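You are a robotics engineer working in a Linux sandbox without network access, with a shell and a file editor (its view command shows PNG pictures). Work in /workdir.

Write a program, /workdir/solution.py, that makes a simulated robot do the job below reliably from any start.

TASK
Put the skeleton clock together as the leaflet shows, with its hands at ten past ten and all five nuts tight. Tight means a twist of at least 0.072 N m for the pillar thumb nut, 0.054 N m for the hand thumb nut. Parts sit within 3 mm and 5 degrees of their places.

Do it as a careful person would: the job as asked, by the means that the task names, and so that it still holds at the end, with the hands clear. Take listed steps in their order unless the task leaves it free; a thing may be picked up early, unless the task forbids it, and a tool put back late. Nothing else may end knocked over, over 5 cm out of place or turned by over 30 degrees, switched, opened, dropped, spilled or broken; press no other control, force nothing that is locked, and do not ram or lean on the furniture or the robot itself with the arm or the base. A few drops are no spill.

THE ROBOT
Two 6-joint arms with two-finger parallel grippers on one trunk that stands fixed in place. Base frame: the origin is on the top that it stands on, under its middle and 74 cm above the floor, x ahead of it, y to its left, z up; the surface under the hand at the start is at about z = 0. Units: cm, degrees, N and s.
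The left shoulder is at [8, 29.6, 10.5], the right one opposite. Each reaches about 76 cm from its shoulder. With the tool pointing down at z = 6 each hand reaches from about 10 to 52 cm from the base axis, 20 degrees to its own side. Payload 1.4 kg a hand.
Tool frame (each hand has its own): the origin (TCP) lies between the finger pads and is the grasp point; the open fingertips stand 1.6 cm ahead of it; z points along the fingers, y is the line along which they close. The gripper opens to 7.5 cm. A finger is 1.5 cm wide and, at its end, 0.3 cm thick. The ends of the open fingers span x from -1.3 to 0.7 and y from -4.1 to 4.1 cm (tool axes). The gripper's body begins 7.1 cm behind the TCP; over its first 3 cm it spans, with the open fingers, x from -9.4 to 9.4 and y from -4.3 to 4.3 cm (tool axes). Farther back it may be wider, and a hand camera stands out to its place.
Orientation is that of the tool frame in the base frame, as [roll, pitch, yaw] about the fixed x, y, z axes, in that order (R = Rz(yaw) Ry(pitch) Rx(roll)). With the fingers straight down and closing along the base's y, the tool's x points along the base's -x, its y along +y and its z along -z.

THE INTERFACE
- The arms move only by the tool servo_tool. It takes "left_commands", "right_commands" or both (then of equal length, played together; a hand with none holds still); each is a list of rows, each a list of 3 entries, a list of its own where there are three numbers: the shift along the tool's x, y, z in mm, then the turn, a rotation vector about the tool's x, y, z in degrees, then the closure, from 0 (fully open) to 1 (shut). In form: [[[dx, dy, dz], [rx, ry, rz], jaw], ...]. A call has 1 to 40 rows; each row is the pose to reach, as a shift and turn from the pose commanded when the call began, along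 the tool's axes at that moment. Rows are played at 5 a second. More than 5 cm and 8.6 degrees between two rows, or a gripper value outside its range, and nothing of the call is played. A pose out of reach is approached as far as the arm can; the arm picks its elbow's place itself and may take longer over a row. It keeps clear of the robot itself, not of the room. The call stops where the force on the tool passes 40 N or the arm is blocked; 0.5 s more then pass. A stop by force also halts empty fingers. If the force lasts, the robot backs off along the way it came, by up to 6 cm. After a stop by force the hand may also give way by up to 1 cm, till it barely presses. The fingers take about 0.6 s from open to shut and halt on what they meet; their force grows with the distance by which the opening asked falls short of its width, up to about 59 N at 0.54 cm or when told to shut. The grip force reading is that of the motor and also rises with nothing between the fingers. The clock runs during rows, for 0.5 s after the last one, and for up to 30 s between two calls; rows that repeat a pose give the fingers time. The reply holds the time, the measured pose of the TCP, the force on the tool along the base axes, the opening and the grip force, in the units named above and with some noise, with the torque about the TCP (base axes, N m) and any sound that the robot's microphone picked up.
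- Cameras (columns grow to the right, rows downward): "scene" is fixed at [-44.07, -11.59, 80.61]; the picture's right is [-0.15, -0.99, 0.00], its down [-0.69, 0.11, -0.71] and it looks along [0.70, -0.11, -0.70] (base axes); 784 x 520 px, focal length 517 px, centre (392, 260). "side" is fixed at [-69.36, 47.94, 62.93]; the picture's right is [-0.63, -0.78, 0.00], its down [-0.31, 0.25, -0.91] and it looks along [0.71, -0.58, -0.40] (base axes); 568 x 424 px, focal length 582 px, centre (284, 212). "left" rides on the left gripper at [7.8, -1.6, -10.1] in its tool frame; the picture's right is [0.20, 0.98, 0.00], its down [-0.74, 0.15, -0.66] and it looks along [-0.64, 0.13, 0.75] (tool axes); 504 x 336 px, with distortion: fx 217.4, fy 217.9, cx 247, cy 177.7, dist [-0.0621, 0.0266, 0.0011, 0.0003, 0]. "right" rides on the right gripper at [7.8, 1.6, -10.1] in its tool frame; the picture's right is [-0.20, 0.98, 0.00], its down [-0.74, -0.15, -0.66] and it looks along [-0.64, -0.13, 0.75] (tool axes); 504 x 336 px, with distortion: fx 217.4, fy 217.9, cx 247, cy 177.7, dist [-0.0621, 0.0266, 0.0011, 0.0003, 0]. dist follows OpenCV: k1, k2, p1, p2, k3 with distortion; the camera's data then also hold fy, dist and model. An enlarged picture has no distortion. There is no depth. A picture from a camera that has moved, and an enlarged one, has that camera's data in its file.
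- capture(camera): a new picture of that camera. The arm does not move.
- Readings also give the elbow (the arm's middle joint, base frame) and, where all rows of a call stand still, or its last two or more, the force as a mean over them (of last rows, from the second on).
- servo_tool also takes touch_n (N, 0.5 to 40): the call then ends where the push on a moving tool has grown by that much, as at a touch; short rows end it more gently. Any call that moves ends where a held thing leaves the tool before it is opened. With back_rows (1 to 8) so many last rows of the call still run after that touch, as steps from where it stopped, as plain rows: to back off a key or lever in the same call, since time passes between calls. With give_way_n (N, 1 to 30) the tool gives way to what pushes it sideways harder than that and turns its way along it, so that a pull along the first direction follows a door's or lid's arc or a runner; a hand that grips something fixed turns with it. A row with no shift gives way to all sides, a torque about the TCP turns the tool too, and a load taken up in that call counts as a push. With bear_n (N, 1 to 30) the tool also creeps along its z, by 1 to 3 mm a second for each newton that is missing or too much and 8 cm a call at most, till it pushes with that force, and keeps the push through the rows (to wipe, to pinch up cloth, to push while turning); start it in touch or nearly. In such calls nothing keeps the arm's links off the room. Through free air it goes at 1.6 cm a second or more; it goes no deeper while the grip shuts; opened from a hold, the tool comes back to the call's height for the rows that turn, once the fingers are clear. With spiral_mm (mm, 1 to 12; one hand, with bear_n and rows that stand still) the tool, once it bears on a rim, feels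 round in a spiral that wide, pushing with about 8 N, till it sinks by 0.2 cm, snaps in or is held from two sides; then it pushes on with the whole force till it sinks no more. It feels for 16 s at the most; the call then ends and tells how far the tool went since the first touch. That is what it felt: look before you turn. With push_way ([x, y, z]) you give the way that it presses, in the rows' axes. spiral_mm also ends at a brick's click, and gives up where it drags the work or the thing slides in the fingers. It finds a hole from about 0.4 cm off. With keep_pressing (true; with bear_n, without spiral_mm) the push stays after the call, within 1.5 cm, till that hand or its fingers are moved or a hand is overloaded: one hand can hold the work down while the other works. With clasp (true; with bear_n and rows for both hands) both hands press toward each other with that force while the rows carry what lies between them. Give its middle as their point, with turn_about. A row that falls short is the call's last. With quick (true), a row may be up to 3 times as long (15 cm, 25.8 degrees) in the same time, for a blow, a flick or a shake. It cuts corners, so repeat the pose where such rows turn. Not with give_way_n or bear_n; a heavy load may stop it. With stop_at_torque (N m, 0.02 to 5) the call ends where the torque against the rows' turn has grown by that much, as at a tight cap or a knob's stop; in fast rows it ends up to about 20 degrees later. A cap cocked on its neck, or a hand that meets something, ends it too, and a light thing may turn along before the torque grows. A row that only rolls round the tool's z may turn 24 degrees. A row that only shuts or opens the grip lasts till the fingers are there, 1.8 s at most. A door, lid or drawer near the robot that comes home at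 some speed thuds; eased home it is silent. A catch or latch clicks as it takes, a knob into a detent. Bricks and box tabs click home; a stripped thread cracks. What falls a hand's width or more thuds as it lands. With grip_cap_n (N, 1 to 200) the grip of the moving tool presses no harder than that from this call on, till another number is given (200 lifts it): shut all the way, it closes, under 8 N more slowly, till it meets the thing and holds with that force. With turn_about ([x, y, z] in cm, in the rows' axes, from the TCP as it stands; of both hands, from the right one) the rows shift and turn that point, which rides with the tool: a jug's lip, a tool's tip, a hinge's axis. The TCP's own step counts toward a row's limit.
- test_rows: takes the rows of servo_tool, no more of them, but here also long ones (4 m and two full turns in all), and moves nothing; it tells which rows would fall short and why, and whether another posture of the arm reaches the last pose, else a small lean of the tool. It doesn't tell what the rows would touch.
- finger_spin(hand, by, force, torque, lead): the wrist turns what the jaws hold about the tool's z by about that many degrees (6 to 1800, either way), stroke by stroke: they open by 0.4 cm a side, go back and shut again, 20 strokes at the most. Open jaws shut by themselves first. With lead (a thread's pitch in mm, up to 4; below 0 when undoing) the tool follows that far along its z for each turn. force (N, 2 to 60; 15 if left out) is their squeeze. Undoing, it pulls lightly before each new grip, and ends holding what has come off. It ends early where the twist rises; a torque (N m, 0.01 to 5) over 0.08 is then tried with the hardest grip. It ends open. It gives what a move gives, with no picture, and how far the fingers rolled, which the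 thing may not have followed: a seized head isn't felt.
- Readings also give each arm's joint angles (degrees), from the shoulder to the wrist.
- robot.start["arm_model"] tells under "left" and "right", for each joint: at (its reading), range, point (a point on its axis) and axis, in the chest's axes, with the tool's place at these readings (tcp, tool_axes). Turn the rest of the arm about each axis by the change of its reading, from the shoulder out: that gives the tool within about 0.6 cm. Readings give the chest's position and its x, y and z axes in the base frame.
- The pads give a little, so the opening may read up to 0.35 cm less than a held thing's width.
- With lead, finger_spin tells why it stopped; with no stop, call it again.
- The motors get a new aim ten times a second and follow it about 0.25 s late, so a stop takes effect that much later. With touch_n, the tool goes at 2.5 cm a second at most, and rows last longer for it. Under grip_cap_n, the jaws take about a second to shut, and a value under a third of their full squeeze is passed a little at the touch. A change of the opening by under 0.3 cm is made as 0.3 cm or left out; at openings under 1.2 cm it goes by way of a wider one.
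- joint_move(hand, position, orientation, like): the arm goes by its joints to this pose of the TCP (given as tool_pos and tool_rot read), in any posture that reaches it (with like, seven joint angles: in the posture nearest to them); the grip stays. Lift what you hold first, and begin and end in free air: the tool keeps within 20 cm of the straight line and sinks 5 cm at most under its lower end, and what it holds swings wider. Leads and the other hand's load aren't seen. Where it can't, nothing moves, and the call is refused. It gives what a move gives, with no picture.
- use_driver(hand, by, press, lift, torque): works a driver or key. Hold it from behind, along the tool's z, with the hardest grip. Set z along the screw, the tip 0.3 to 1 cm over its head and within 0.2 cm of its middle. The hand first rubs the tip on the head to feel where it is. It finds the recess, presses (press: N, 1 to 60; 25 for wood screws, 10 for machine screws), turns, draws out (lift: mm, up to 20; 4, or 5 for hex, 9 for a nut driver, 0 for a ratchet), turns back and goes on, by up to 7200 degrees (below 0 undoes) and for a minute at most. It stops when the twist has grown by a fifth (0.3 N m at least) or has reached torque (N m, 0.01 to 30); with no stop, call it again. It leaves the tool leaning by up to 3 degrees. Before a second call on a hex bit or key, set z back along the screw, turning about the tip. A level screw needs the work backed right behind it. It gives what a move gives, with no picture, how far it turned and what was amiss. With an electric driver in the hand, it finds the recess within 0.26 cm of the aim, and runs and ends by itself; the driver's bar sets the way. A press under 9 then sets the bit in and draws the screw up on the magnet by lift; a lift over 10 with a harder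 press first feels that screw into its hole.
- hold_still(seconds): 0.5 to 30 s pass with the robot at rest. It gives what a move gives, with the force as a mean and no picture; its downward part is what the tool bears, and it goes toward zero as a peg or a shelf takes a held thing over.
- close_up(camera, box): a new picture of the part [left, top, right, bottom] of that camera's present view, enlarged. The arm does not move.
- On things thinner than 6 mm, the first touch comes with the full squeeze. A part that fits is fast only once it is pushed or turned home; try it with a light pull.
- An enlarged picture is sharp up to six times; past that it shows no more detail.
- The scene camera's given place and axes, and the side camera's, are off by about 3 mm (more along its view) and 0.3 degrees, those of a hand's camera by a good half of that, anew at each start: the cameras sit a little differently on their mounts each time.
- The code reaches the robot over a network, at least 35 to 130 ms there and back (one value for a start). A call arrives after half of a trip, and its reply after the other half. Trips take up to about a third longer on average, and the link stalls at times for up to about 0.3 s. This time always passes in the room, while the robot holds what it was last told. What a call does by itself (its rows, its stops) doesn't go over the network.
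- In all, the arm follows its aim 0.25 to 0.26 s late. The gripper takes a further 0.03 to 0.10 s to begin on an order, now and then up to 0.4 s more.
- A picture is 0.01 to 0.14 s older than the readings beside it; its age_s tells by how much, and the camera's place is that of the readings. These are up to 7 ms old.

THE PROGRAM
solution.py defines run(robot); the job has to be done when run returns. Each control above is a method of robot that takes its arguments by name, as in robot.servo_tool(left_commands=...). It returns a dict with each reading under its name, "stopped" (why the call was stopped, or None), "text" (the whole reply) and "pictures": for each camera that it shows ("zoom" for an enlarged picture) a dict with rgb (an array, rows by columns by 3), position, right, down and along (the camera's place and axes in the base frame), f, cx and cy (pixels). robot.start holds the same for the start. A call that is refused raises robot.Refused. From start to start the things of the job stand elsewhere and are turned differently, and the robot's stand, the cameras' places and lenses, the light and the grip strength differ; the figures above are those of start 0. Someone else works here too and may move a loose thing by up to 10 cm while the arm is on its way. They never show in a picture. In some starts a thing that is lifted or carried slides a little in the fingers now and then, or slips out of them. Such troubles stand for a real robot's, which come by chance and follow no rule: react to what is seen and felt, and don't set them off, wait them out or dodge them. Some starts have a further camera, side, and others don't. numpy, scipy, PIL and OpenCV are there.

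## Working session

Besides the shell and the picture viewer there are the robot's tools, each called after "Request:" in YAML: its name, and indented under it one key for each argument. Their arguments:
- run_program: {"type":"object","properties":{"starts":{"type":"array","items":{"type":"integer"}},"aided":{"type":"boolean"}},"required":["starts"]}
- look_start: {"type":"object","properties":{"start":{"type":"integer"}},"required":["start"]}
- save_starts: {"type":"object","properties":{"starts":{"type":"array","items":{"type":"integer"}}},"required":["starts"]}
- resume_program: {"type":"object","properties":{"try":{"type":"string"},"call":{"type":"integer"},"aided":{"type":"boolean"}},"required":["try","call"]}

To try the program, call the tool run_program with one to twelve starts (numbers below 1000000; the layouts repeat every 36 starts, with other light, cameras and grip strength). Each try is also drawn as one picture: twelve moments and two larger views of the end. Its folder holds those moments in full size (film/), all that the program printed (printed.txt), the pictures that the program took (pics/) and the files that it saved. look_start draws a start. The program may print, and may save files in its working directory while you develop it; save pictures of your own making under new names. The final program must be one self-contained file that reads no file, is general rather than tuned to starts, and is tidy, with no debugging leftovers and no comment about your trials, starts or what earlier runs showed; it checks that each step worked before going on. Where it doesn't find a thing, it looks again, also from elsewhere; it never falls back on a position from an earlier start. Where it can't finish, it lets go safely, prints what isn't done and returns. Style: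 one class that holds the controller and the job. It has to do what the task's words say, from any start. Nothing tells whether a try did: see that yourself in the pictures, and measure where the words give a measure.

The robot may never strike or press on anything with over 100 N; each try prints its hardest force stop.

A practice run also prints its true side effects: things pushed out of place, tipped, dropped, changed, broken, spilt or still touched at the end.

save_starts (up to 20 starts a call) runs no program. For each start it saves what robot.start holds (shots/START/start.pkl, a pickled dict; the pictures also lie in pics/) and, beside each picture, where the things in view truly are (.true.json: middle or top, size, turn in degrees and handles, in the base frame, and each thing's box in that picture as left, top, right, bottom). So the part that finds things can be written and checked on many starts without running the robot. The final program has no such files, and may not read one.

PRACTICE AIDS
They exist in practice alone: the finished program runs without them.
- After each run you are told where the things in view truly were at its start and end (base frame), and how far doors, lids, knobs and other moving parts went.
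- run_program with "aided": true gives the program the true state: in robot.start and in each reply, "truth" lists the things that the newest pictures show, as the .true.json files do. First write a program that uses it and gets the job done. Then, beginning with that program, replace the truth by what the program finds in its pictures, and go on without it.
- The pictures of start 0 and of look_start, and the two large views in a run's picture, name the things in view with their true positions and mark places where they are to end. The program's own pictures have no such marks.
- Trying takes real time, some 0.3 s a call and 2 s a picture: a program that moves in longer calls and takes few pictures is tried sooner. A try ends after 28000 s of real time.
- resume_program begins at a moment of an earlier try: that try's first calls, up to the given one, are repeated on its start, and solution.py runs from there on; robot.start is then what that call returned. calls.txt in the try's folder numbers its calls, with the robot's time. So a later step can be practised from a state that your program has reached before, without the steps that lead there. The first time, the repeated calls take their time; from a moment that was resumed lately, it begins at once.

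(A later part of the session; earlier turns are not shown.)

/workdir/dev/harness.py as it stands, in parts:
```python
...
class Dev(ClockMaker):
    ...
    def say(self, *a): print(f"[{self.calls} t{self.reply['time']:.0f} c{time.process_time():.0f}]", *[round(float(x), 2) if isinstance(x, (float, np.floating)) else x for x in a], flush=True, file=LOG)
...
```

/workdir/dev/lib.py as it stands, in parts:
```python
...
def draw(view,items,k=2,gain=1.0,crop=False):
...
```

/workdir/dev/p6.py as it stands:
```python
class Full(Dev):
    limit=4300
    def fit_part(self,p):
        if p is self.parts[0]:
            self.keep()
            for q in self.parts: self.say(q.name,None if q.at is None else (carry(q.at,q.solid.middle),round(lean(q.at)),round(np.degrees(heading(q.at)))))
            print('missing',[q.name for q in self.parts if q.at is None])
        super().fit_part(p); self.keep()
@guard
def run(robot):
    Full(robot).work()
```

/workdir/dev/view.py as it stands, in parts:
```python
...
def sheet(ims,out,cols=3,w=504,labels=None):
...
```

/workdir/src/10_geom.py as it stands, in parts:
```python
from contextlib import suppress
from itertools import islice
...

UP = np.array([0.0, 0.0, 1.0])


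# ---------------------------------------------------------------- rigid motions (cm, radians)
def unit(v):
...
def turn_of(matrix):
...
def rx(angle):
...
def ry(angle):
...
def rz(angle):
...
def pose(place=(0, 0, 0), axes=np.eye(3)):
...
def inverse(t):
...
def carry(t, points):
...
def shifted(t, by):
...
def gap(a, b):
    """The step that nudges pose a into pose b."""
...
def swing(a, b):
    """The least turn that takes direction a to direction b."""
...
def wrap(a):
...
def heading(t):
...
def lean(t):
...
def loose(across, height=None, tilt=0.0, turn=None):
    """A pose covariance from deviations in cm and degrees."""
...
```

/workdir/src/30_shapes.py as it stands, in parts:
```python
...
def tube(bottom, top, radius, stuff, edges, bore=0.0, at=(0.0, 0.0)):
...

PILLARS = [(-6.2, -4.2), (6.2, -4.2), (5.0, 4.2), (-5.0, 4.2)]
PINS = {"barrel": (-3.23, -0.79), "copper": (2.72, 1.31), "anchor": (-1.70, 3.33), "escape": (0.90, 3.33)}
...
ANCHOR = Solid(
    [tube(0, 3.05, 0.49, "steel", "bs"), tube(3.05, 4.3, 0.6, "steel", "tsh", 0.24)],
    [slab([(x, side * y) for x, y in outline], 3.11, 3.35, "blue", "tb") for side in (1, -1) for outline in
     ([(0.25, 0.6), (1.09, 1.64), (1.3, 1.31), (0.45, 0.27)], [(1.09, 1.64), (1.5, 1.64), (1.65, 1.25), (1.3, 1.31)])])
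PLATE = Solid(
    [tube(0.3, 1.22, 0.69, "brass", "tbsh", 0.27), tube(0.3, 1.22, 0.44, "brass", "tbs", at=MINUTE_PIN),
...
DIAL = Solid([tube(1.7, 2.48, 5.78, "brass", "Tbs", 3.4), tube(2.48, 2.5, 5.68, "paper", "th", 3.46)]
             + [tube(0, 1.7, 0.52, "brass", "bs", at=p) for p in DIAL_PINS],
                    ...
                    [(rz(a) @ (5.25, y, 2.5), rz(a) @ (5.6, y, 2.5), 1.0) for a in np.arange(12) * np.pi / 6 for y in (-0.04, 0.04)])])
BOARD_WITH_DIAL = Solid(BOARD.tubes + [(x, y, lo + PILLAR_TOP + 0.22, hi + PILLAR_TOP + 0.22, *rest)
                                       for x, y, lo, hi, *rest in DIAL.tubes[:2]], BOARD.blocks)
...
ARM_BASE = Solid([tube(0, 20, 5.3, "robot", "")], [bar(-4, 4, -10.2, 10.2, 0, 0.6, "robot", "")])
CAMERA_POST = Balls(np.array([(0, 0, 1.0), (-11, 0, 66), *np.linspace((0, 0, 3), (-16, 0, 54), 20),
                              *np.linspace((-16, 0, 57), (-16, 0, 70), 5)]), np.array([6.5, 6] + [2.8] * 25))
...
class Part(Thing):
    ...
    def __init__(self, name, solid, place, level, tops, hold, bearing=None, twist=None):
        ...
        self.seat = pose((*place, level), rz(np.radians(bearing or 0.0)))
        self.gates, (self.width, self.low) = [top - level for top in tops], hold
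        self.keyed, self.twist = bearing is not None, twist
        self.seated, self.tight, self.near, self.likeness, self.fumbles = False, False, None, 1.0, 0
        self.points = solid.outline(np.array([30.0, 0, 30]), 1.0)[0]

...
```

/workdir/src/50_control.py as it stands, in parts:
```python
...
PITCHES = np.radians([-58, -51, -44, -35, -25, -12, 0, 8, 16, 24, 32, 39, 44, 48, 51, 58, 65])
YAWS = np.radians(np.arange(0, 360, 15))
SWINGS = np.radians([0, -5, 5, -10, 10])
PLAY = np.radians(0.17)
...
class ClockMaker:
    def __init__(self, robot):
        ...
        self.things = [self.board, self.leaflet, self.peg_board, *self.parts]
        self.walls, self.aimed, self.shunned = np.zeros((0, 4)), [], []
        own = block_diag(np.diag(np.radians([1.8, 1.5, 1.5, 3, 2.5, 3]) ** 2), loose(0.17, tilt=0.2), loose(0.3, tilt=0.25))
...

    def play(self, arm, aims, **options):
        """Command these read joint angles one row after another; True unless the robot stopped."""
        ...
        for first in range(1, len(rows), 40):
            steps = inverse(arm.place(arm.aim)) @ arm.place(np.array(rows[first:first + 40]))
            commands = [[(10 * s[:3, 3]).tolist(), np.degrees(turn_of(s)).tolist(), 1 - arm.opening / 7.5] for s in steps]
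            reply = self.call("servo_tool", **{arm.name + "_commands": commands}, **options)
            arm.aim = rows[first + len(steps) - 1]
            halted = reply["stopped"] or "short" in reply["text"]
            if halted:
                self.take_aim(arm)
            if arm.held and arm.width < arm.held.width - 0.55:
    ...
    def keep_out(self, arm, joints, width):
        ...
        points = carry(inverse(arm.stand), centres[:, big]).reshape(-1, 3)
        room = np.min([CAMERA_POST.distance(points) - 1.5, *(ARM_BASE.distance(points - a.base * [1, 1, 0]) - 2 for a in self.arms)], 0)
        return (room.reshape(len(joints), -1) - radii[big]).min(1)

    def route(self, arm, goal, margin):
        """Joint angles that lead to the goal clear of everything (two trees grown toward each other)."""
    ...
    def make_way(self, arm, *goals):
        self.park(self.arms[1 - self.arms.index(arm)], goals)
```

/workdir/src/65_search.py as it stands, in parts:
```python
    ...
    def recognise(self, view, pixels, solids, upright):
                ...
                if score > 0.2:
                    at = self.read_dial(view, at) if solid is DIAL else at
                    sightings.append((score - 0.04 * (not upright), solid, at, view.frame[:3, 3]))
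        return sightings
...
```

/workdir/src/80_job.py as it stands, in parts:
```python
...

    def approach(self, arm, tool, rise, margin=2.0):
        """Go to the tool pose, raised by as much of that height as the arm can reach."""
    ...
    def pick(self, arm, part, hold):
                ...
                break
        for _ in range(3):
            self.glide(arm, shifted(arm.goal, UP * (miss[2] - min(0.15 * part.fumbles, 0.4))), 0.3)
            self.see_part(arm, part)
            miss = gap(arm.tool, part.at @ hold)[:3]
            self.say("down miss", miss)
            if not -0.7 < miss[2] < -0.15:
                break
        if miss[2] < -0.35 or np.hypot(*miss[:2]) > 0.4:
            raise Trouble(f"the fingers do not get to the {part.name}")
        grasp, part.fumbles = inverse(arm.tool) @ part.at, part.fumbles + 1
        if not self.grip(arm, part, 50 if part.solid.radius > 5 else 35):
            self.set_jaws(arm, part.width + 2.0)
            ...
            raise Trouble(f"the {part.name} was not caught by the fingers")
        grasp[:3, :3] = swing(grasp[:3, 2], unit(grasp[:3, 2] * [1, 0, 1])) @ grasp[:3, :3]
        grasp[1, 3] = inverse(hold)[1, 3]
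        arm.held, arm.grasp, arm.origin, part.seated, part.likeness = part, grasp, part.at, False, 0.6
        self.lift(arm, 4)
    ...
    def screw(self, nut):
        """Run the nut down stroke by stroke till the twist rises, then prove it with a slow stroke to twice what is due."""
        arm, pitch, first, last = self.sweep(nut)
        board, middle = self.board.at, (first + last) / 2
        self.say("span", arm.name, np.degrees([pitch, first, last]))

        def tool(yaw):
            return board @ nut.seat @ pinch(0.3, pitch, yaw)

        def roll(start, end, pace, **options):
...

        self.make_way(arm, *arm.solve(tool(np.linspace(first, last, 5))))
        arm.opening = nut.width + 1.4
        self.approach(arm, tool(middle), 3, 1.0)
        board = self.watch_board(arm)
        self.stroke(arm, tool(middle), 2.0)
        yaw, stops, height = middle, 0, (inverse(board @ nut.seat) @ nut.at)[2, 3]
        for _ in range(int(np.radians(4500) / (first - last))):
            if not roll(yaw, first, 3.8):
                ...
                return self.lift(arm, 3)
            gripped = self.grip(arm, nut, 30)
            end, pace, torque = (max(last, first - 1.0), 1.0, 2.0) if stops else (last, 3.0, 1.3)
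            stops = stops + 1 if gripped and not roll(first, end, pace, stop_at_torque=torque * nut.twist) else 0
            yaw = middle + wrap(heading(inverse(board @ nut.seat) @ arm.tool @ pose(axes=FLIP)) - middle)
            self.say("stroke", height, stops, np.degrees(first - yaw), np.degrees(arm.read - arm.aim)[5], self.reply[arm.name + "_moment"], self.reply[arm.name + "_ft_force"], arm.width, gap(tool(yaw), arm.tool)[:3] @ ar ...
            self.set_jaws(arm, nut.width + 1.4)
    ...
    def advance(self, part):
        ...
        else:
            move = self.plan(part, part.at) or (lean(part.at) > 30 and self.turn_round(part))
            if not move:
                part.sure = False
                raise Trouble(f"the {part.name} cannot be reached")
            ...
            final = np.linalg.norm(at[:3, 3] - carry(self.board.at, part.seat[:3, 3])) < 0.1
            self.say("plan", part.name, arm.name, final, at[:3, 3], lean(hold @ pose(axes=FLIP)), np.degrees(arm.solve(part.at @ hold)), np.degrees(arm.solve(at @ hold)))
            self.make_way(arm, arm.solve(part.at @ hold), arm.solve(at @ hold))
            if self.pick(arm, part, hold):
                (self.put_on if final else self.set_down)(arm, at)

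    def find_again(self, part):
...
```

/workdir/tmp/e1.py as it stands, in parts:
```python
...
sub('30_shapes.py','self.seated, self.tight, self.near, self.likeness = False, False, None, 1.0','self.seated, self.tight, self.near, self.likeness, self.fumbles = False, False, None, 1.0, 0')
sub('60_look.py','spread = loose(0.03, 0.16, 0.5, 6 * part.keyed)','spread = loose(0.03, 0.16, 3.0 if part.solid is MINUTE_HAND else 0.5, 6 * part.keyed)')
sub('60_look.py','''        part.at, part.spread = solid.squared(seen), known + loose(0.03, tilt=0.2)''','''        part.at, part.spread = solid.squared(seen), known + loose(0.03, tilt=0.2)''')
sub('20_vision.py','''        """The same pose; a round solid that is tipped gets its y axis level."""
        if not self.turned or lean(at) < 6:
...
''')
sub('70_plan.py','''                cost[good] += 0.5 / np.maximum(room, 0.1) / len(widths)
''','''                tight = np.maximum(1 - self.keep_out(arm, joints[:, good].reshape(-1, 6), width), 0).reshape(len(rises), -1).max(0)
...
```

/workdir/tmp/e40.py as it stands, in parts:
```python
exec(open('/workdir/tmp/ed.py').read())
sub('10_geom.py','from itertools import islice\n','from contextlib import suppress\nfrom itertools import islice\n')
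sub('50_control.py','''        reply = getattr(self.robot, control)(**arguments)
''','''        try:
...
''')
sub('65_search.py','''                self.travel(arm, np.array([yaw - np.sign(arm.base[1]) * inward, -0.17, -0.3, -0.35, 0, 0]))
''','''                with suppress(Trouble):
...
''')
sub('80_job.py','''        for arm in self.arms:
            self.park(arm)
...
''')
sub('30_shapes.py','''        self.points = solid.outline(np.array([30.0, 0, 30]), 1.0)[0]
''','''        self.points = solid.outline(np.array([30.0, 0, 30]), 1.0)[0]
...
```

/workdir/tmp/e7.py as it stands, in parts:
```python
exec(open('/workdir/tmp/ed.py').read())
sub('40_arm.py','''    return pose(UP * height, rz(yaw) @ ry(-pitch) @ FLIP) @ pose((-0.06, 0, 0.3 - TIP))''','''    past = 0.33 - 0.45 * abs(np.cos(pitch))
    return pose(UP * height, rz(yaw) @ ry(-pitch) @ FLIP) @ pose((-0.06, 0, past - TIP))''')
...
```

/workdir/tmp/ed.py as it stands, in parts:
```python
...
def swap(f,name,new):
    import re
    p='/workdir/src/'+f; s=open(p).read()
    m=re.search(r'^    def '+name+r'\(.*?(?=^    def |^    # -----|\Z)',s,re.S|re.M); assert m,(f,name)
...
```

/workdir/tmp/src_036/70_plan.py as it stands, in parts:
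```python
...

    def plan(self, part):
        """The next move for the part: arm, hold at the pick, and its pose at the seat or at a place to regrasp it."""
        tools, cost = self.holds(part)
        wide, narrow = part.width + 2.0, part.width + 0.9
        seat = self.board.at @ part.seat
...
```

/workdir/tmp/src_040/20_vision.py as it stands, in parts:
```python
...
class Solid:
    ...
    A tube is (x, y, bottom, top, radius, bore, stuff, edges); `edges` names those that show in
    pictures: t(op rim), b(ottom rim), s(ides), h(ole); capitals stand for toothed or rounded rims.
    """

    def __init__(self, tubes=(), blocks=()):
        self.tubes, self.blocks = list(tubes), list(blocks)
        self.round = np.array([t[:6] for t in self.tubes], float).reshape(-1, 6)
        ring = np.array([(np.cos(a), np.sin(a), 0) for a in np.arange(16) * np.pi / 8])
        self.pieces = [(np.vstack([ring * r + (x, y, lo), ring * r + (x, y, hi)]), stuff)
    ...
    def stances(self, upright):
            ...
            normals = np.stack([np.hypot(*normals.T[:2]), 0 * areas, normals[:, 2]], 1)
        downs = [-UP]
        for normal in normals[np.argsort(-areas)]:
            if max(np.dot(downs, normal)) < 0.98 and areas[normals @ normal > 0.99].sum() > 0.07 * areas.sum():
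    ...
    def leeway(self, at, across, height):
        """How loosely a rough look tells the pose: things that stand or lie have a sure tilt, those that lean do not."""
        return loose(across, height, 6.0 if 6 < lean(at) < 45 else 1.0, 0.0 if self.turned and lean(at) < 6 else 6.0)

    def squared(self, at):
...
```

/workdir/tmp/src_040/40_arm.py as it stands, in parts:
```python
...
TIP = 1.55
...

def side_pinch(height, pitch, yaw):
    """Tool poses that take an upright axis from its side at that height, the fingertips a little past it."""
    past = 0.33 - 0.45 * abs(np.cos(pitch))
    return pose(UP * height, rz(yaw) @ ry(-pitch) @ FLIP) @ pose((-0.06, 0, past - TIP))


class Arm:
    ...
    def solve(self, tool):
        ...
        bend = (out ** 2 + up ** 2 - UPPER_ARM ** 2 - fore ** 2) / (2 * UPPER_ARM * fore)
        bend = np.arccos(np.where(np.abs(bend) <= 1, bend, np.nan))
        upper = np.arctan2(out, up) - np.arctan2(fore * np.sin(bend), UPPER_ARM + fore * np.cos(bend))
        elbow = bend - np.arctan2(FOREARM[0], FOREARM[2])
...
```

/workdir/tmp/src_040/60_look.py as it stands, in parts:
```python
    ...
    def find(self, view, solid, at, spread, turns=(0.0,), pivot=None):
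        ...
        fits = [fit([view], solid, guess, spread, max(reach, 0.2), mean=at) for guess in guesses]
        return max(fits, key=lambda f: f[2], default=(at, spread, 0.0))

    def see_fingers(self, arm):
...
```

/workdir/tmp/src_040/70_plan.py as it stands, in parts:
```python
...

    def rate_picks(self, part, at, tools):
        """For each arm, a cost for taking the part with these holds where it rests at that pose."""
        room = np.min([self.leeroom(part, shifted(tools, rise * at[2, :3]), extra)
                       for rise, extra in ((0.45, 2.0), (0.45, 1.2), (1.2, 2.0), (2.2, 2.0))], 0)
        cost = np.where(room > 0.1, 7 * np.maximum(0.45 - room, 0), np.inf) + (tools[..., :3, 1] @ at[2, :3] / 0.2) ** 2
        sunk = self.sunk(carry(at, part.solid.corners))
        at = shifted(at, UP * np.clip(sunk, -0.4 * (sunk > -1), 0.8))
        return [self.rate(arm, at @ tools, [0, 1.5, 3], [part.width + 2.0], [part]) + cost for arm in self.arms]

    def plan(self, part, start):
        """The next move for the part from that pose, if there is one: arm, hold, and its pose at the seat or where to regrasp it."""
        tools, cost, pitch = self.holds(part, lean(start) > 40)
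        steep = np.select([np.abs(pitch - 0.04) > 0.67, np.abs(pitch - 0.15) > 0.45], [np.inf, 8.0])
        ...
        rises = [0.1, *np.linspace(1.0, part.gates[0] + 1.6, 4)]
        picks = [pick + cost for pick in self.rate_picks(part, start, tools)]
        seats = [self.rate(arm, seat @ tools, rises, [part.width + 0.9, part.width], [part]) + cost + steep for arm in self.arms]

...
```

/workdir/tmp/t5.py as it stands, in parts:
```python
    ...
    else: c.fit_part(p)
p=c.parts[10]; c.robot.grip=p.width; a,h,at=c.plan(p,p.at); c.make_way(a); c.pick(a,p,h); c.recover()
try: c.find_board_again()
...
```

```bash
cd /workdir; cat > tmp/e41.py <<'EOF'
exec(open('/workdir/tmp/ed.py').read())
# ---- stances of the anchor, leeway
sub('20_vision.py','''    pictures: t(op rim), b(ottom rim), s(ides), h(ole); capitals stand for toothed or rounded rims.
    """

    def __init__(self, tubes=(), blocks=()):
        self.tubes, self.blocks = list(tubes), list(blocks)
''','''    pictures: t(op rim), b(ottom rim), s(ides), h(ole); capitals stand for toothed or rounded rims.
    `rolls` are the turns about its axis, from its x axis up, with which it may lie on its tube.
    """

    def __init__(self, tubes=(), blocks=(), rolls=()):
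        self.tubes, self.blocks, self.rolls = list(tubes), list(blocks), rolls
''')
sub('20_vision.py','''        downs = [-UP]
''','''        downs = [-UP] + [rz(roll) @ unit((-1, 0, -0.035)) for roll in self.rolls]
''')
sub('20_vision.py','''        return loose(across, height, 6.0 if 6 < lean(at) < 45 else 1.0, 0.0 if self.turned and lean(at) < 6 else 6.0)
''','''        spread = loose(across, height, 6.0 if 6 < lean(at) < 45 else 1.0, 0.0 if self.turned and lean(at) < 6 else 6.0)
        if lean(at) > 45 and not self.turned:
            spread[3:, 3:] += np.outer(at[:3, 2], at[:3, 2]) * 0.15 ** 2
        return spread
''')
sub('30_shapes.py','''[(1.09, 1.64), (1.5, 1.64), (1.65, 1.25), (1.3, 1.31)])])
''','''[(1.09, 1.64), (1.5, 1.64), (1.65, 1.25), (1.3, 1.31)])],
    rolls=np.radians([-54, -36, -18, 0, 18, 36, 54]))
''')
# ---- dial
sub('30_shapes.py','''PILLARS = [''','''def numerals(ring):
    """How much ink the dial has at these points of its face."""
    face = np.zeros((240, 240), np.uint8)
    for hour in range(1, 13):
        figure, (x, y) = np.zeros((40, 60), np.uint8), 119.5 + 88 * (rz(hour * np.pi / 6) @ (0, -1, 0))[:2]
        cv2.putText(figure, str(hour), (30 - 10 * len(str(hour)), 30), cv2.FONT_HERSHEY_COMPLEX, 1.0, 255)
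        face |= cv2.warpAffine(figure, np.array([[0.7, 0, x - 20.6], [0, 0.95, y - 19]]), face.shape)
    places = (ring[..., :2] * [20, -20] + 119.5).astype(np.float32)
    ink = cv2.remap(cv2.GaussianBlur(face.astype(np.float32), (0, 0), 1.2), places, None, cv2.INTER_LINEAR)
    return ink - ink.mean(1, keepdims=True)


PILLARS = [''')
sub('30_shapes.py','''BOARD_WITH_DIAL =''','''DIAL_RING = np.array([rz(np.radians(np.arange(360))) @ (radius, 0, 2.5) for radius in np.linspace(3.75, 5.1, 16)])
DIAL_INK = numerals(DIAL_RING)
BOARD_WITH_DIAL =''')
swap('65_search.py','read_dial','')
sub('65_search.py','''                    at = self.read_dial(view, at) if solid is DIAL else at
''','''                    at = at @ pose(axes=rz(self.read_dial(view, at) * (solid is DIAL)))
''')
sub('65_search.py','''                    at = at @ pose(axes=rz(self.read_dial(view, at) * (solid is DIAL)))
''','''                    at = at @ pose(axes=rz(self.read_dial(view, at))) if solid is DIAL else at
''')
sub('60_look.py','''        return max(fits, key=lambda f: f[2], default=(at, spread, 0.0))
''','''        best = max(fits, key=lambda f: f[2], default=(at, spread, 0.0))
        turn = self.read_dial(view, best[0]) if solid is DIAL else 0.0
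        return fit([view], solid, best[0] @ pose(axes=rz(turn)), spread, 0.15) if abs(turn) > 0.04 else best

    def read_dial(self, view, at):
        """How much farther the dial is turned than this pose has it, by its numerals; 0 if they can't be read."""
        points = carry(at, DIAL_RING.reshape(-1, 3))
        pixels = view.project(points)
        seen = (view.inside(pixels) & unhidden(view.frame[:3, 3], points, view.hidden, -0.2)).reshape(DIAL_INK.shape)
        tones = np.tile(view.sample(pixels.reshape(*DIAL_INK.shape, 2))[..., 0], 3)
        ink = cv2.morphologyEx(tones, cv2.MORPH_BLACKHAT, np.ones((7, 7)))
        ink = (ink / (cv2.blur(cv2.dilate(ink.max(0)[None], np.ones((1, 31))), (15, 1)) + 0.1))[:, 360:720]
        ink = (ink - (ink * seen).sum() / (seen.sum() + 1)) * seen
        match = np.fft.irfft(np.fft.rfft(ink) * np.conj(np.fft.rfft(DIAL_INK))).sum(0)
        return wrap(np.radians(match.argmax())) * (match.max() > 0.35 * np.linalg.norm(ink) * np.linalg.norm(DIAL_INK))
''')
# ---- NaN
sub('40_arm.py','''        bend = np.arccos(np.where(np.abs(bend) <= 1, bend, np.nan))
''','''        bend = np.arccos(np.where(np.abs(bend) <= 1.1, np.clip(bend, -1, 1), np.nan))
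''')
# ---- keep-out
sub('30_shapes.py','''CAMERA_POST =''','''KEPT_CLEAR = Solid([tube(0, 20, 5.9, "robot", "")], [bar(-5.4, 5.4, -12.2, 12.2, 0, 2.5, "robot", "")])
CAMERA_POST =''')
sub('50_control.py','''*(ARM_BASE.distance(points - a.base * [1, 1, 0]) - 2 for a in self.arms)], 0)''','''*(KEPT_CLEAR.distance(points - a.base * [1, 1, 0]) for a in self.arms)], 0)''')
sub('50_control.py','''    def route(self, arm, goal, margin):''','''    def allows(self, arm, tool, opening):
        """Whether the robot, by its own test, lets the arm go from where it is down to that tool pose."""
        above, low = (arm.solve(shifted(tool, UP * rise)) - arm.offset for rise in (3, -0.15))
        rows = [*np.linspace(arm.aim, above, 13)[1:], *np.linspace(above, low, 4)[1:]]
        with suppress(Trouble):
            text = self.call("test_rows", **self.commands(arm, rows, opening))["text"]
            return not re.search(rf"short: row [\\d, ]*{len(rows)}", text)

    def route(self, arm, goal, margin):''')
sub('10_geom.py','from contextlib','import re\nfrom contextlib')
sub('50_control.py','''            steps = inverse(arm.place(arm.aim)) @ arm.place(np.array(rows[first:first + 40]))
            commands = [[(10 * s[:3, 3]).tolist(), np.degrees(turn_of(s)).tolist(), 1 - arm.opening / 7.5] for s in steps]
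            reply = self.call("servo_tool", **{arm.name + "_commands": commands}, **options)
            arm.aim = rows[first + len(steps) - 1]
''','''            reply = self.call("servo_tool", **self.commands(arm, rows[first:first + 40], arm.opening), **options)
            arm.aim = rows[first:first + 40][-1]
''')
sub('50_control.py','''    def play(self, arm, aims, **options):''','''    def commands(self, arm, rows, opening):
        steps = inverse(arm.place(arm.aim)) @ arm.place(np.array(rows))
        return {arm.name + "_commands": [[(10 * step[:3, 3]).tolist(), np.degrees(turn_of(step)).tolist(), max(1 - opening / 7.5, 0.0)]
                                         for step in steps]}

    def play(self, arm, aims, **options):''')
swap('50_control.py','park','''
    def other(self, arm):
        return self.arms[1 - self.arms.index(arm)]

    def apart(self, arm, joints, other_joints):
        """For each set of joint angles, the least gap between the arm and the other one at those."""
        centres, radii = arm.balls(joints, arm.width)
        body = Balls(*self.other(arm).balls(other_joints, self.other(arm).width))
        return (body.distance(centres.reshape(-1, 3)).reshape(centres.shape[:2]) - radii).min(1)

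    def park(self, arm, goals=()):
        """Fold the arm up, turned outward as far as there is room, and clear of the other arm's next joint angles."""
        folds, yaws = [(-22, 5), (-35, 5), (20, -45), (-58, 25), (42, -62)], [60, 45, 80, 30, 100, 15, 0, -15, -40]
        poses = np.radians([[np.sign(arm.base[1]) * yaw, *fold, -15, 0, 0] for fold in folds for yaw in yaws])
        merit = self.clearance(arm, poses, arm.width, FLOOR)
        for goal in goals:
            merit = np.minimum(merit, self.apart(arm, poses, goal) / 2.5)
        merit -= np.add.outer([0, 0.02, 0.5, 0.5, 0.6], 0.04 * np.arange(len(yaws))).ravel()
        goal = poses[np.argmax(merit + 0.5 * (np.abs(poses - arm.joints).max(1) < 0.1))]
        if np.abs(goal - arm.joints).max() > 0.1:
            self.travel(arm, goal, 3.0)
''')
sub('50_control.py','''        self.park(self.arms[1 - self.arms.index(arm)], goals)''','''        """Park the other arm clear of these joint angles."""
        self.park(self.other(arm), goals)
        if goals and self.apart(arm, np.array(goals), self.other(arm).joints).min() < 1.3:
            raise Trouble("the other arm is in the way")''')
swap('80_job.py','approach','''
    def approach(self, arm, tool, rise, margin=2.0, later=()):
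        """Go to the tool pose, raised by as much of that height as the arm can reach; `later` are further joint angles to clear."""
        way = self.line(arm, tool, shifted(tool, UP * rise))
        self.aimed = [(arm, way[0])]
        if arm.slack(way[0]) <= -1.0:
            raise Trouble("a place is out of reach")
        joints = way[np.flatnonzero(way[:, 2] > min(way[0, 2] - 0.1, -1.1))[-1]]
        self.make_way(arm, way[0], joints, *later)
        self.travel(arm, joints, margin)
''')
sub('80_job.py','''        self.make_way(arm, *arm.solve(tool(np.linspace(first, last, 5))))
        arm.opening = nut.width + 1.4
        self.approach(arm, tool(middle), 3, 1.0)
''','''        arm.opening = nut.width + 1.4
        self.approach(arm, tool(middle), 3, 1.0, arm.solve(tool(np.linspace(first, last, 5))))
''')
# ---- nuts
sub('80_job.py','''        board, middle = self.board.at, (first + last) / 2
''','''        board, middle, trim = self.board.at, (first + last) / 2, 0.0
''')
sub('80_job.py','''            return board @ nut.seat @ pinch(0.3, pitch, yaw)
''','''            return board @ nut.seat @ pinch(0.3 + trim, pitch, yaw)
''')
sub('80_job.py','''        yaw, stops, height = middle, 0, (inverse(board @ nut.seat) @ nut.at)[2, 3]
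''','''        yaw, stops, slow, height = middle, 0, False, (inverse(board @ nut.seat) @ nut.at)[2, 3]
''')
sub('80_job.py','''            gripped = self.grip(arm, nut, 30)
            end, pace, torque = (max(last, first - 1.0), 1.0, 2.0) if stops else (last, 3.0, 1.3)
            stops = stops + 1 if gripped and not roll(first, end, pace, stop_at_torque=torque * nut.twist) else 0
''','''            for _ in range(3):
                low = gap(arm.tool, tool(first))[2] - trim + max(height / 2, 0)
                if abs(low) < 0.17:
                    break
                trim = np.clip(trim + 0.8 * low, -0.7, 0.7)
                self.glide(arm, tool(first), 0.3)
            gripped, slow = self.grip(arm, nut, 30), stops > 0 and not slow
            end, pace, torque = (max(last, first - 0.7), 1.0, 1.8) if slow else (last, 3.0, 1.3)
            stopped = gripped and not roll(first, end, pace, stop_at_torque=torque * nut.twist) and "torque" in self.halt
            stops = stops + 1 if stopped else stops * slow
''')
sub('80_job.py','''self.say("stroke", height, stops,''','''self.say("stroke", height, stops, slow, trim,''')
sub('80_job.py','''"""Run the nut down stroke by stroke till the twist rises, then prove it with a slow stroke to twice what is due."""''',
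'''"""Run the nut down stroke by stroke till the twist stops two strokes; after a stop comes a slow and harder one."""''')
sub('50_control.py','''            halted = reply["stopped"] or "short" in reply["text"]
            if halted:
''','''            halted = self.halt = reply["stopped"] or "short" * ("short" in reply["text"])
            if halted:
''')
sub('50_control.py','''        self.walls, self.aimed, self.shunned = np.zeros((0, 4)), [], []''','''        self.walls, self.aimed, self.shunned, self.halt = np.zeros((0, 4)), [], [], ""''')
# ---- pick
sub('80_job.py','''        for _ in range(3):
            self.glide(arm, shifted(arm.goal, UP * (miss[2] - min(0.15 * part.fumbles, 0.4))), 0.3)
            self.see_part(arm, part)
            miss = gap(arm.tool, part.at @ hold)[:3]
            self.say("down miss", miss)
            if not -0.7 < miss[2] < -0.15:
                break
''','''        tall = part.low > 1 and lean(part.at) < 40
        for short in (0.1 * tall, 0, 0, 0):
            self.glide(arm, shifted(arm.goal, UP * (miss[2] + short - min(0.15 * part.fumbles, 0.4) * (not tall))), 0.3)
            self.see_part(arm, part)
            miss = gap(arm.tool, part.at @ hold)[:3]
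            self.say("down miss", miss)
            if not (-0.7 < miss[2] < -0.16 or tall and miss[2] > 0.12):
                break
''')
sub('80_job.py','''        grasp[:3, :3] = swing(grasp[:3, 2], unit(grasp[:3, 2] * [1, 0, 1])) @ grasp[:3, :3]
        grasp[1, 3] = inverse(hold)[1, 3]
''','''        axis, due = grasp[:3, 2], inverse(hold)
        grasp[:3, :3] = swing(axis, unit(axis * [1, 0, 1]) * np.hypot(due[0, 2], due[2, 2]) + (0, due[1, 2], 0)) @ grasp[:3, :3]
        grasp[1, 3] = due[1, 3]
''')
# ---- any holds
sub('40_arm.py','''def side_pinch(height, pitch, yaw):
    """Tool poses that take an upright axis from its side at that height, the fingertips a little past it."""
    past = 0.33 - 0.45 * abs(np.cos(pitch))
    return pose(UP * height, rz(yaw) @ ry(-pitch) @ FLIP) @ pose((-0.06, 0, past - TIP))
''','''def any_pinches(solid):
    """The ways to pinch the solid's tubes across and its discs by the rim: each a width and tool poses in its frame."""
    ways, pitch = [], np.radians(np.arange(7.5, 360, 15))[:, None]
    for x, y, low, high, radius, *_ in solid.tubes:
        for height in np.linspace(low, high, int(high - low) + 3)[1:-1] if 0.4 < radius < 2.6 and x == y == 0 else ():
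            tools = pose(UP * height, rz(YAWS) @ ry(-pitch) @ FLIP) @ pose((-0.06, 0, 0.3 - TIP))
            ways.append((2 * radius, tools.reshape(-1, 4, 4)))
        if 0.1 < high - low < 0.4 and radius > 1.3:
            tools = pose(axes=rz(YAWS)) @ pose((radius - 0.25, 0, (low + high) / 2))
            tools = tools @ pose(axes=rx(np.pi / 2) @ ry(np.radians([-130, -110, -90, -70, -50])))[:, None]
            tools = (tools @ pose(axes=rz(np.array([0, np.pi])))[:, None, None]) @ pose((-0.06, 0, 0.4 - TIP))
            ways.append((high - low, tools.reshape(-1, 4, 4)))
    return ways
''')
sub('50_control.py','''YAWS = np.radians(np.arange(0, 360, 15))
''','')
sub('10_geom.py','''UP = np.array([0.0, 0.0, 1.0])
''','''UP = np.array([0.0, 0.0, 1.0])
YAWS = np.radians(np.arange(0, 360, 15))
''')
sub('30_shapes.py','''        self.gates, (self.width, self.low) = [top - level for top in tops], hold
''','''        self.gates, (self.girth, self.low), self.width = [top - level for top in tops], hold, hold[0]
''')
sub('30_shapes.py','''        self.seated, self.tight, self.near, self.likeness, self.fumbles = False, False, None, 1.0, 0
''','''        self.seated, self.tight, self.near, self.likeness, self.fumbles, self.balks = False, False, None, 1.0, 0, 0
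''')
sub('70_plan.py','''        return [self.rate(arm, at @ tools, [0, 1.5, 3], [part.width + 2.0], [part]) + cost for arm in self.arms]
''','''        costs = [self.rate(arm, at @ tools, [0, 1.5, 3], [part.width + 2.0], [part]) + cost for arm in self.arms]
        for arm, cost in zip(self.arms, costs):
            if part.balks and np.linalg.norm(arm.tool[:3, 3] - at[:3, 3]) < 18:
                for index in sorted(map(tuple, np.argwhere(np.isfinite(cost))), key=cost.item)[:asks]:
                    tool = at @ tools[index]
                    if self.keep_out(arm, arm.solve(tool[None]), part.width + 2.0) < 2.2 and not self.allows(arm, tool, part.width + 2.0):
                        cost[index] = np.inf
        return costs
''')
sub('70_plan.py','''    def rate_picks(self, part, at, tools):
        """For each arm, a cost for taking the part with these holds where it rests at that pose."""''','''    def rate_picks(self, part, at, tools, asks=150):
        """For each arm, a cost for taking the part with these holds where it rests at that pose.

        After a failed try, the robot is asked about so many of the holds that come near its own body.
        """''')
sub('70_plan.py''',''' + (tools[..., :3, 1] @ at[2, :3] / 0.2) ** 2
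''','''
''')
sub('70_plan.py','''        picks = [pick + cost for pick in self.rate_picks(part, start, tools)]
''','''        picks = [pick + cost + (tools[..., :3, 1] @ start[2, :3] / 0.2) ** 2 for pick in self.rate_picks(part, start, tools)]
''')
swap('70_plan.py','turn_round','''
    def fetch(self, part):
        """A move that takes an awkwardly placed part by whatever can be pinched and leaves it where it is better to get at."""
        up, picks, options = part.at[2, :3], [], []
        for part.width, tools in any_pinches(part.solid):
            tools = tools[tools[:, :3, 2] @ up < -0.3]
            tools = tools[self.leeroom(part, tools, 0.3) > 0.03]
            if len(tools):
                cost = 6 * (1 + tools[:, :3, 2] @ up) + 2 * (abs(part.width - part.girth) > 0.3)
                cost += (tools[:, :3, 1] @ up / (0.25 if part.width > 0.5 else 1.0)) ** 2
                for arm, pick in zip(self.arms, self.rate_picks(part, part.at, tools, 25) + cost):
                    picks += [(pick[i], arm, tools[i], part.width) for i in pick.argsort()[:4] if np.isfinite(pick[i])]
        part.width = part.girth
        lying = [axes for axes in [part.at[:3, :3], *part.solid.stances(False)] if 40 < lean(axes) < 105][:1] * (lean(part.at) > 40)
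        for axes in [np.eye(3), *lying] * bool(picks):
            places = self.placements(part, axes)
            onward = self.prospects(part, places)
            best = onward.argsort()[:150] if lean(axes) > 40 else slice(None)
            for cost, arm, hold, width in sorted(picks, key=lambda pick: pick[0])[:12]:
                totals = cost + self.rate(arm, places[best] @ hold, [0, 3], [width + 1.0], [part]) + onward[best]
                options.append((totals.min(), width, (arm, hold, places[best][totals.argmin()])))
        total, part.width, chosen = min(options, key=lambda o: o[0], default=(np.inf, part.girth, None))
        return chosen if np.isfinite(total) else None

    def prospects(self, part, places):
        """A cost for going on with the part from each of these poses, which differ only in place and heading."""
        cost, up = 0.15 * np.linalg.norm(places[:, :3, 3] - self.board.at[:3, 3], axis=1), places[0, 2, :3]
        if lean(places[0]) < 40:
            return cost + 2 * (part.low > 1)
        standing = self.holds(part, True)[0].reshape(-1, 4, 4)
        standing = standing[(np.abs(standing[:, :3, 1] @ up) < 0.14) & (standing[:, :3, 2] @ up < -0.6)]
        onward = [self.rate(arm, places[:, None] @ standing, [0, 3], [part.width + 2.0], [part]) for arm in self.arms]
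        return cost + 4 + np.min(onward, (0, 2), initial=60)
''')
sub('80_job.py','''            move = self.plan(part, part.at) or (lean(part.at) > 30 and self.turn_round(part))
            if not move:
''','''            move = part.balks % 3 == 2 and self.fetch(part) or self.plan(part) or self.fetch(part)
            part.balks += 1
            if not move:
''')
sub('80_job.py','''            self.make_way(arm, arm.solve(part.at @ hold), arm.solve(at @ hold))
            if self.pick(arm, part, hold):
''','''            if self.pick(arm, part, hold):
                part.balks = 0
''')
sub('70_plan.py','''    def plan(self, part, start):
        """The next move for the part from that pose, if there is one: arm, hold, and its pose at the seat or where to regrasp it."""
''','''    def plan(self, part):
        """The next move for the part, if there is one: arm, hold, and its pose at the seat or where to regrasp it."""
        start, part.width = part.at, part.girth
''')
sub('80_job.py','''self.say("plan", part.name, arm.name,''','''self.say("plan", part.name, part.width, arm.name,''')
EOF
python3 tmp/e41.py && dev/mk.sh dev/p6.py && sed -i 's/c.plan(p,p.at)/c.plan(p)/; s/turn_round/fetch/' tmp/l2.py tmp/t5.py tmp/pl.py; cat > tmp/a1.py <<'EOF'
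exec(open('/workdir/tmp/d1.py').read().split("if __name__")[0])
print(sorted({round(lean(x)) for x in ANCHOR.stances(False)}),len(ANCHOR.stances(False)))
ims=[];L=[]
for s,ns in ((14,(296,543,545,547,549,566,714,1001)),(21,(612,1867,2264,2646)),(35,(1353,1766,1840,2111,2784))):
    c=last('040',s,max(ns)); p=c.parts[3]
    for n in ns:
        v,d=obs(f'runs/040_start{s}/o/{n:04d}.pkl'); px=np.argwhere(v.busy())[:,::-1]; m=v.project(carry(d['at'],ANCHOR.middle)); px=px[np.linalg.norm(px-m,axis=1)<3.2*v.scale(d['at'][:3,3])]
        t=time.time(); r=sorted(c.recognise(v,px if len(px)>20 else v.project(carry(d['at'],p.points)),[ANCHOR],False),key=lambda x:-x[0])
        print(s,n,np.round(d['found'],2),[(round(x[0],2),round(lean(x[2])),round(np.degrees(np.arctan2(x[2][2,1],x[2][2,0])))) for x in r],round(time.time()-t,1))
        ims.append(draw(v,[(ANCHOR,r[0][2])] if r else [],k=1)); L.append(f'{s} {n}')
sheet(ims,'/workdir/tmp/a.png',6,260,L)
EOF
python3 tmp/a1.py
```

```text
[70, 88] 160
14 296 [0.39 0.31] [(np.float64(0.52), 89, -22), (np.float64(0.35), 92, -3), (np.float64(0.18), 90, -51)] 0.8
14 543 [0.75 0.76] [(np.float64(0.73), 89, -22), (np.float64(0.73), 90, 51), (np.float64(0.67), 89, -12)] 0.9
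14 545 [0.34 0.33] [(np.float64(0.67), 89, -22), (np.float64(0.66), 89, -22), (np.float64(0.29), 73, 163)] 0.8
14 547 [0.28 0.44] [(np.float64(0.49), 90, -24), (np.float64(0.48), 90, -21), (np.float64(0.4), 93, 9)] 0.8
14 549 [0.57 0.59] [(np.float64(0.64), 89, -27), (np.float64(0.64), 89, -24), (np.float64(0.57), 87, -49)] 0.8
14 566 [0.16 0.14] [(np.float64(0.59), 88, -22), (np.float64(0.58), 88, -22)] 0.8
14 714 [0.15 0.23] [(np.float64(0.6), 88, -22), (np.float64(0.6), 88, -22)] 0.9
14 1001 [0.13 0.17] [(np.float64(0.57), 88, -22), (np.float64(0.57), 88, -22)] 0.8
21 612 [0.   0.09] [] 0.7
21 1867 [0.33 0.25] [(np.float64(0.45), 89, 23), (np.float64(0.45), 89, 23), (np.float64(0.29), 88, 13)] 0.7
21 2264 [0.33 0.31] [(np.float64(0.61), 89, 23), (np.float64(0.61), 89, 23)] 0.8
21 2646 [0.27 0.29] [(np.float64(0.54), 89, 23), (np.float64(0.54), 89, 23), (np.float64(0.28), 89, 36)] 0.8
35 1353 [0.14 0.12] [] 0.8
35 1766 [0.1 0.1] [(np.float64(0.42), 88, 19), (np.float64(0.32), 87, 8), (np.float64(0.25), 85, -71)] 0.8
35 1840 [0.27 0.18] [(np.float64(0.4), 89, 17), (np.float64(0.39), 89, 18), (np.float64(0.24), 87, -1)] 0.8
35 2111 [0.33 0.22] [(np.float64(0.4), 89, 18), (np.float64(0.4), 88, 18)] 0.8
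35 2784 [0.32 0.14] [(np.float64(0.18), 89, 18)] 0.8
```

```bash
cd /workdir && wc -l src/*.py && cat dev/mk.sh && cat dev/p6.py && cat dev/harness.py
```

```text
   119 src/10_geom.py
   421 src/20_vision.py
   158 src/30_shapes.py
   142 src/40_arm.py
   285 src/50_control.py
   212 src/60_look.py
   212 src/65_search.py
   166 src/70_plan.py
   382 src/80_job.py
  2097 total
#!/bin/bash
cd /workdir; cat src/*.py dev/harness.py "$@" > solution.py; python3 -m py_compile solution.py
class Full(Dev):
    limit=4300
    def fit_part(self,p):
        if p is self.parts[0]:
            self.keep()
            for q in self.parts: self.say(q.name,None if q.at is None else (carry(q.at,q.solid.middle),round(lean(q.at)),round(np.degrees(heading(q.at)))))
            print('missing',[q.name for q in self.parts if q.at is None])
        super().fit_part(p); self.keep()
@guard
def run(robot):
    Full(robot).work()

import pickle, os, time, traceback
np.set_printoptions(precision=2, suppress=True, linewidth=200)
NAMES = {'barrel':'mainspring barrel','large wheel':'large clock wheel','copper wheel':'copper clock wheel','anchor':'clock anchor','escape wheel':'escape wheel','front plate':'clock front plate','minute wheel':'minute wheel','cannon pinion':'cannon pinion','hour wheel':'hour wheel','dial':'clock dial','hour hand':'hour hand','minute hand':'minute hand','hand nut':'hand thumb nut'}
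LOG = open('log.txt', 'w') if os.path.basename(os.getcwd()) != 'workdir' else None
def guard(f):
    def run(robot):
        try: f(robot); print('done')
        except Exception as e:
            traceback.print_exc(file=LOG); LOG.flush(); print('FAILED', repr(e), [l.name + ':' + str(l.lineno) for l in traceback.extract_tb(e.__traceback__)[-3:]])
    return run
class Dev(ClockMaker):
    calls = 0; shots = 0; limit = 3000
    def call(self, control, **a):
        self.calls += 1
        if self.reply['time'] > self.limit or os.path.exists('/workdir/STOP'): raise TimeoutError
        r = super().call(control, **a)
        if control == 'close_up': self.shots += 1
        elif r['stopped'] or 'short' in r['text'] or control not in ('servo_tool', 'joint_move') or 'sound' in r['text'] or 'click' in r['text']: print('   !!', self.calls, control, r['stopped'], '|', ' '.join(l for l in r['text'].split('\n') if not l.startswith(('left_', 'right_', 'chest')))[:600], file=LOG)
        return r
    def say(self, *a): print(f"[{self.calls} t{self.reply['time']:.0f} c{time.process_time():.0f}]", *[round(float(x), 2) if isinstance(x, (float, np.floating)) else x for x in a], flush=True, file=LOG)
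    def note(self, name, view, solid, at, found, step):
        self.say('  see', name, np.array(found, float), step * [1, 1, 1, 57, 57, 57])
        k = 1.5; im = cv2.resize(view.rgb, None, fx=k, fy=k, interpolation=cv2.INTER_CUBIC)
        for (u, v) in (visible_edges(view, solid, at)[1] + .5) * k - .5: cv2.circle(im, (int(u * 16), int(v * 16)), 12, (255, 0, 255), -1, cv2.LINE_AA, 4)
        os.makedirs('o', exist_ok=True); cv2.imwrite(f'o/{self.calls:04d}.jpg', im[:, :, ::-1])
        pickle.dump(dict(name=name, shot=self.shots, frame=view.frame, told=view.told, at=at, found=found, joints=[a.joints for a in self.arms], reads=[a.read for a in self.arms], widths=[a.width for a in self.arms], truth=self.reply.get('truth'), f=view.f, centre=view.centre, png=cv2.imencode('.png', view.rgb)[1]), open(f'o/{self.calls:04d}.pkl', 'wb'))
    def blob(self, view, points):
        self.say('  blob', points.mean(0)[:2], len(points))
        os.makedirs('b', exist_ok=True)
        pickle.dump(dict(name=None, points=points, frame=view.frame, at=None, found=0, f=view.f, centre=view.centre, peg=self.peg_board.at, hidden=[((b.centres, b.radii) if isinstance(b, Balls) else [b.tubes, b.blocks], at) for b, at in view.hidden], png=cv2.imencode('.png', view.rgb)[1]), open(f'b/{self.calls:04d}.pkl', 'wb'))
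    def quad(self, view, arm):
        os.makedirs('q', exist_ok=True)
        pickle.dump(dict(frame=view.frame, f=view.f, centre=view.centre, arm=arm.name, reads=[a.read for a in self.arms], widths=[a.width for a in self.arms], ats=[t.at for t in self.things], png=cv2.imencode('.png', view.rgb)[1]), open(f'q/{self.calls:04d}.pkl', 'wb'))
    def keep(self):
        d = {k: v for k, v in self.__dict__.items() if not callable(v) and k not in ('robot', 'reply', 'lenses', 'arms', 'things', 'parts', 'board', 'leaflet', 'peg_board', 'aimed', 'shunned')}
        d['T'] = [{k: v for k, v in t.__dict__.items() if k in ('at', 'spread', 'seated', 'tight', 'near', 'sure')} for t in self.things]
        d['A'] = [{**a.__dict__, 'held': a.held and self.things.index(a.held)} for a in self.arms]
        d['start'] = self.start
        pickle.dump(d, open(f'state_{self.calls}.pkl', 'wb')); self.say('KEEP', self.calls)
    @classmethod
    def resume(cls, robot, f):
        d = pickle.load(open(f, 'rb')); fake = type('R', (), dict(start=d['start']))
        c = cls(fake); c.robot, c.reply = robot, robot.start
        for t, s in zip(c.things, d.pop('T')): t.__dict__.update(s)
        for a, s in zip(c.arms, d.pop('A')): a.__dict__.update(s); a.held = a.held and c.things[a.held]
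        c.__dict__.update(d); return c
    def __init__(self, robot):
        super().__init__(robot); self.start = robot.start
    def cheat(self):
        th = list(self.start['truth']); allth = pickle.load(open('/workdir/tmp/allth.pkl', 'rb'))
        s = min(allth, key=lambda k: sum(np.linalg.norm(np.subtract(t['centre'], [u['centre'] for u in allth[k] if u['name'] == t['name']] or [[99] * 3]), axis=1).min() for t in th))
        th = list(allth[s]); self.leaflet.at = pickle.load(open('/workdir/tmp/leaf.pkl', 'rb'))[s]
        if LOG:
            for u in (60, 230, 400):
                for v in (110, 270):
                    for t in self.call('close_up', camera='scene', box=[u, v, u + 260, v + 172]).get('truth', []):
                        if 'nut' in t['name'] and not any(o['name'] == t['name'] and o['centre'] == t['centre'] for o in th): th.append(t)
        def tp(t, mid=(0, 0)):
            R = rz(np.radians(t['yaw'])); return pose(np.array([*t['centre'][:2], t['foot_top_z'][0]]) - R @ [*mid, 0], R)
        self.board.at = tp([t for t in th if t['name'] == 'clock backboard'][0])
        for p in self.parts:
            m = [t for t in th if t['name'] == NAMES.get(p.name, 'pillar thumb nut')]
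            if m:
                th.remove(m[0]); p.at = tp(m[0], {'anchor': (.55, 0), 'hour hand': (0, 1.45), 'minute hand': (0, 2.35)}.get(p.name, (0, 0))); p.spread = loose(.3, .1, .5, 3 * p.keyed)
        L = self.leaflet.at; self.walls = np.array([[*-L[:3, 1], L[:3, 1] @ L[:3, 3] + 11]])
        self.say('layout', s, 'missing', [p.name for p in self.parts if p.at is None])
```

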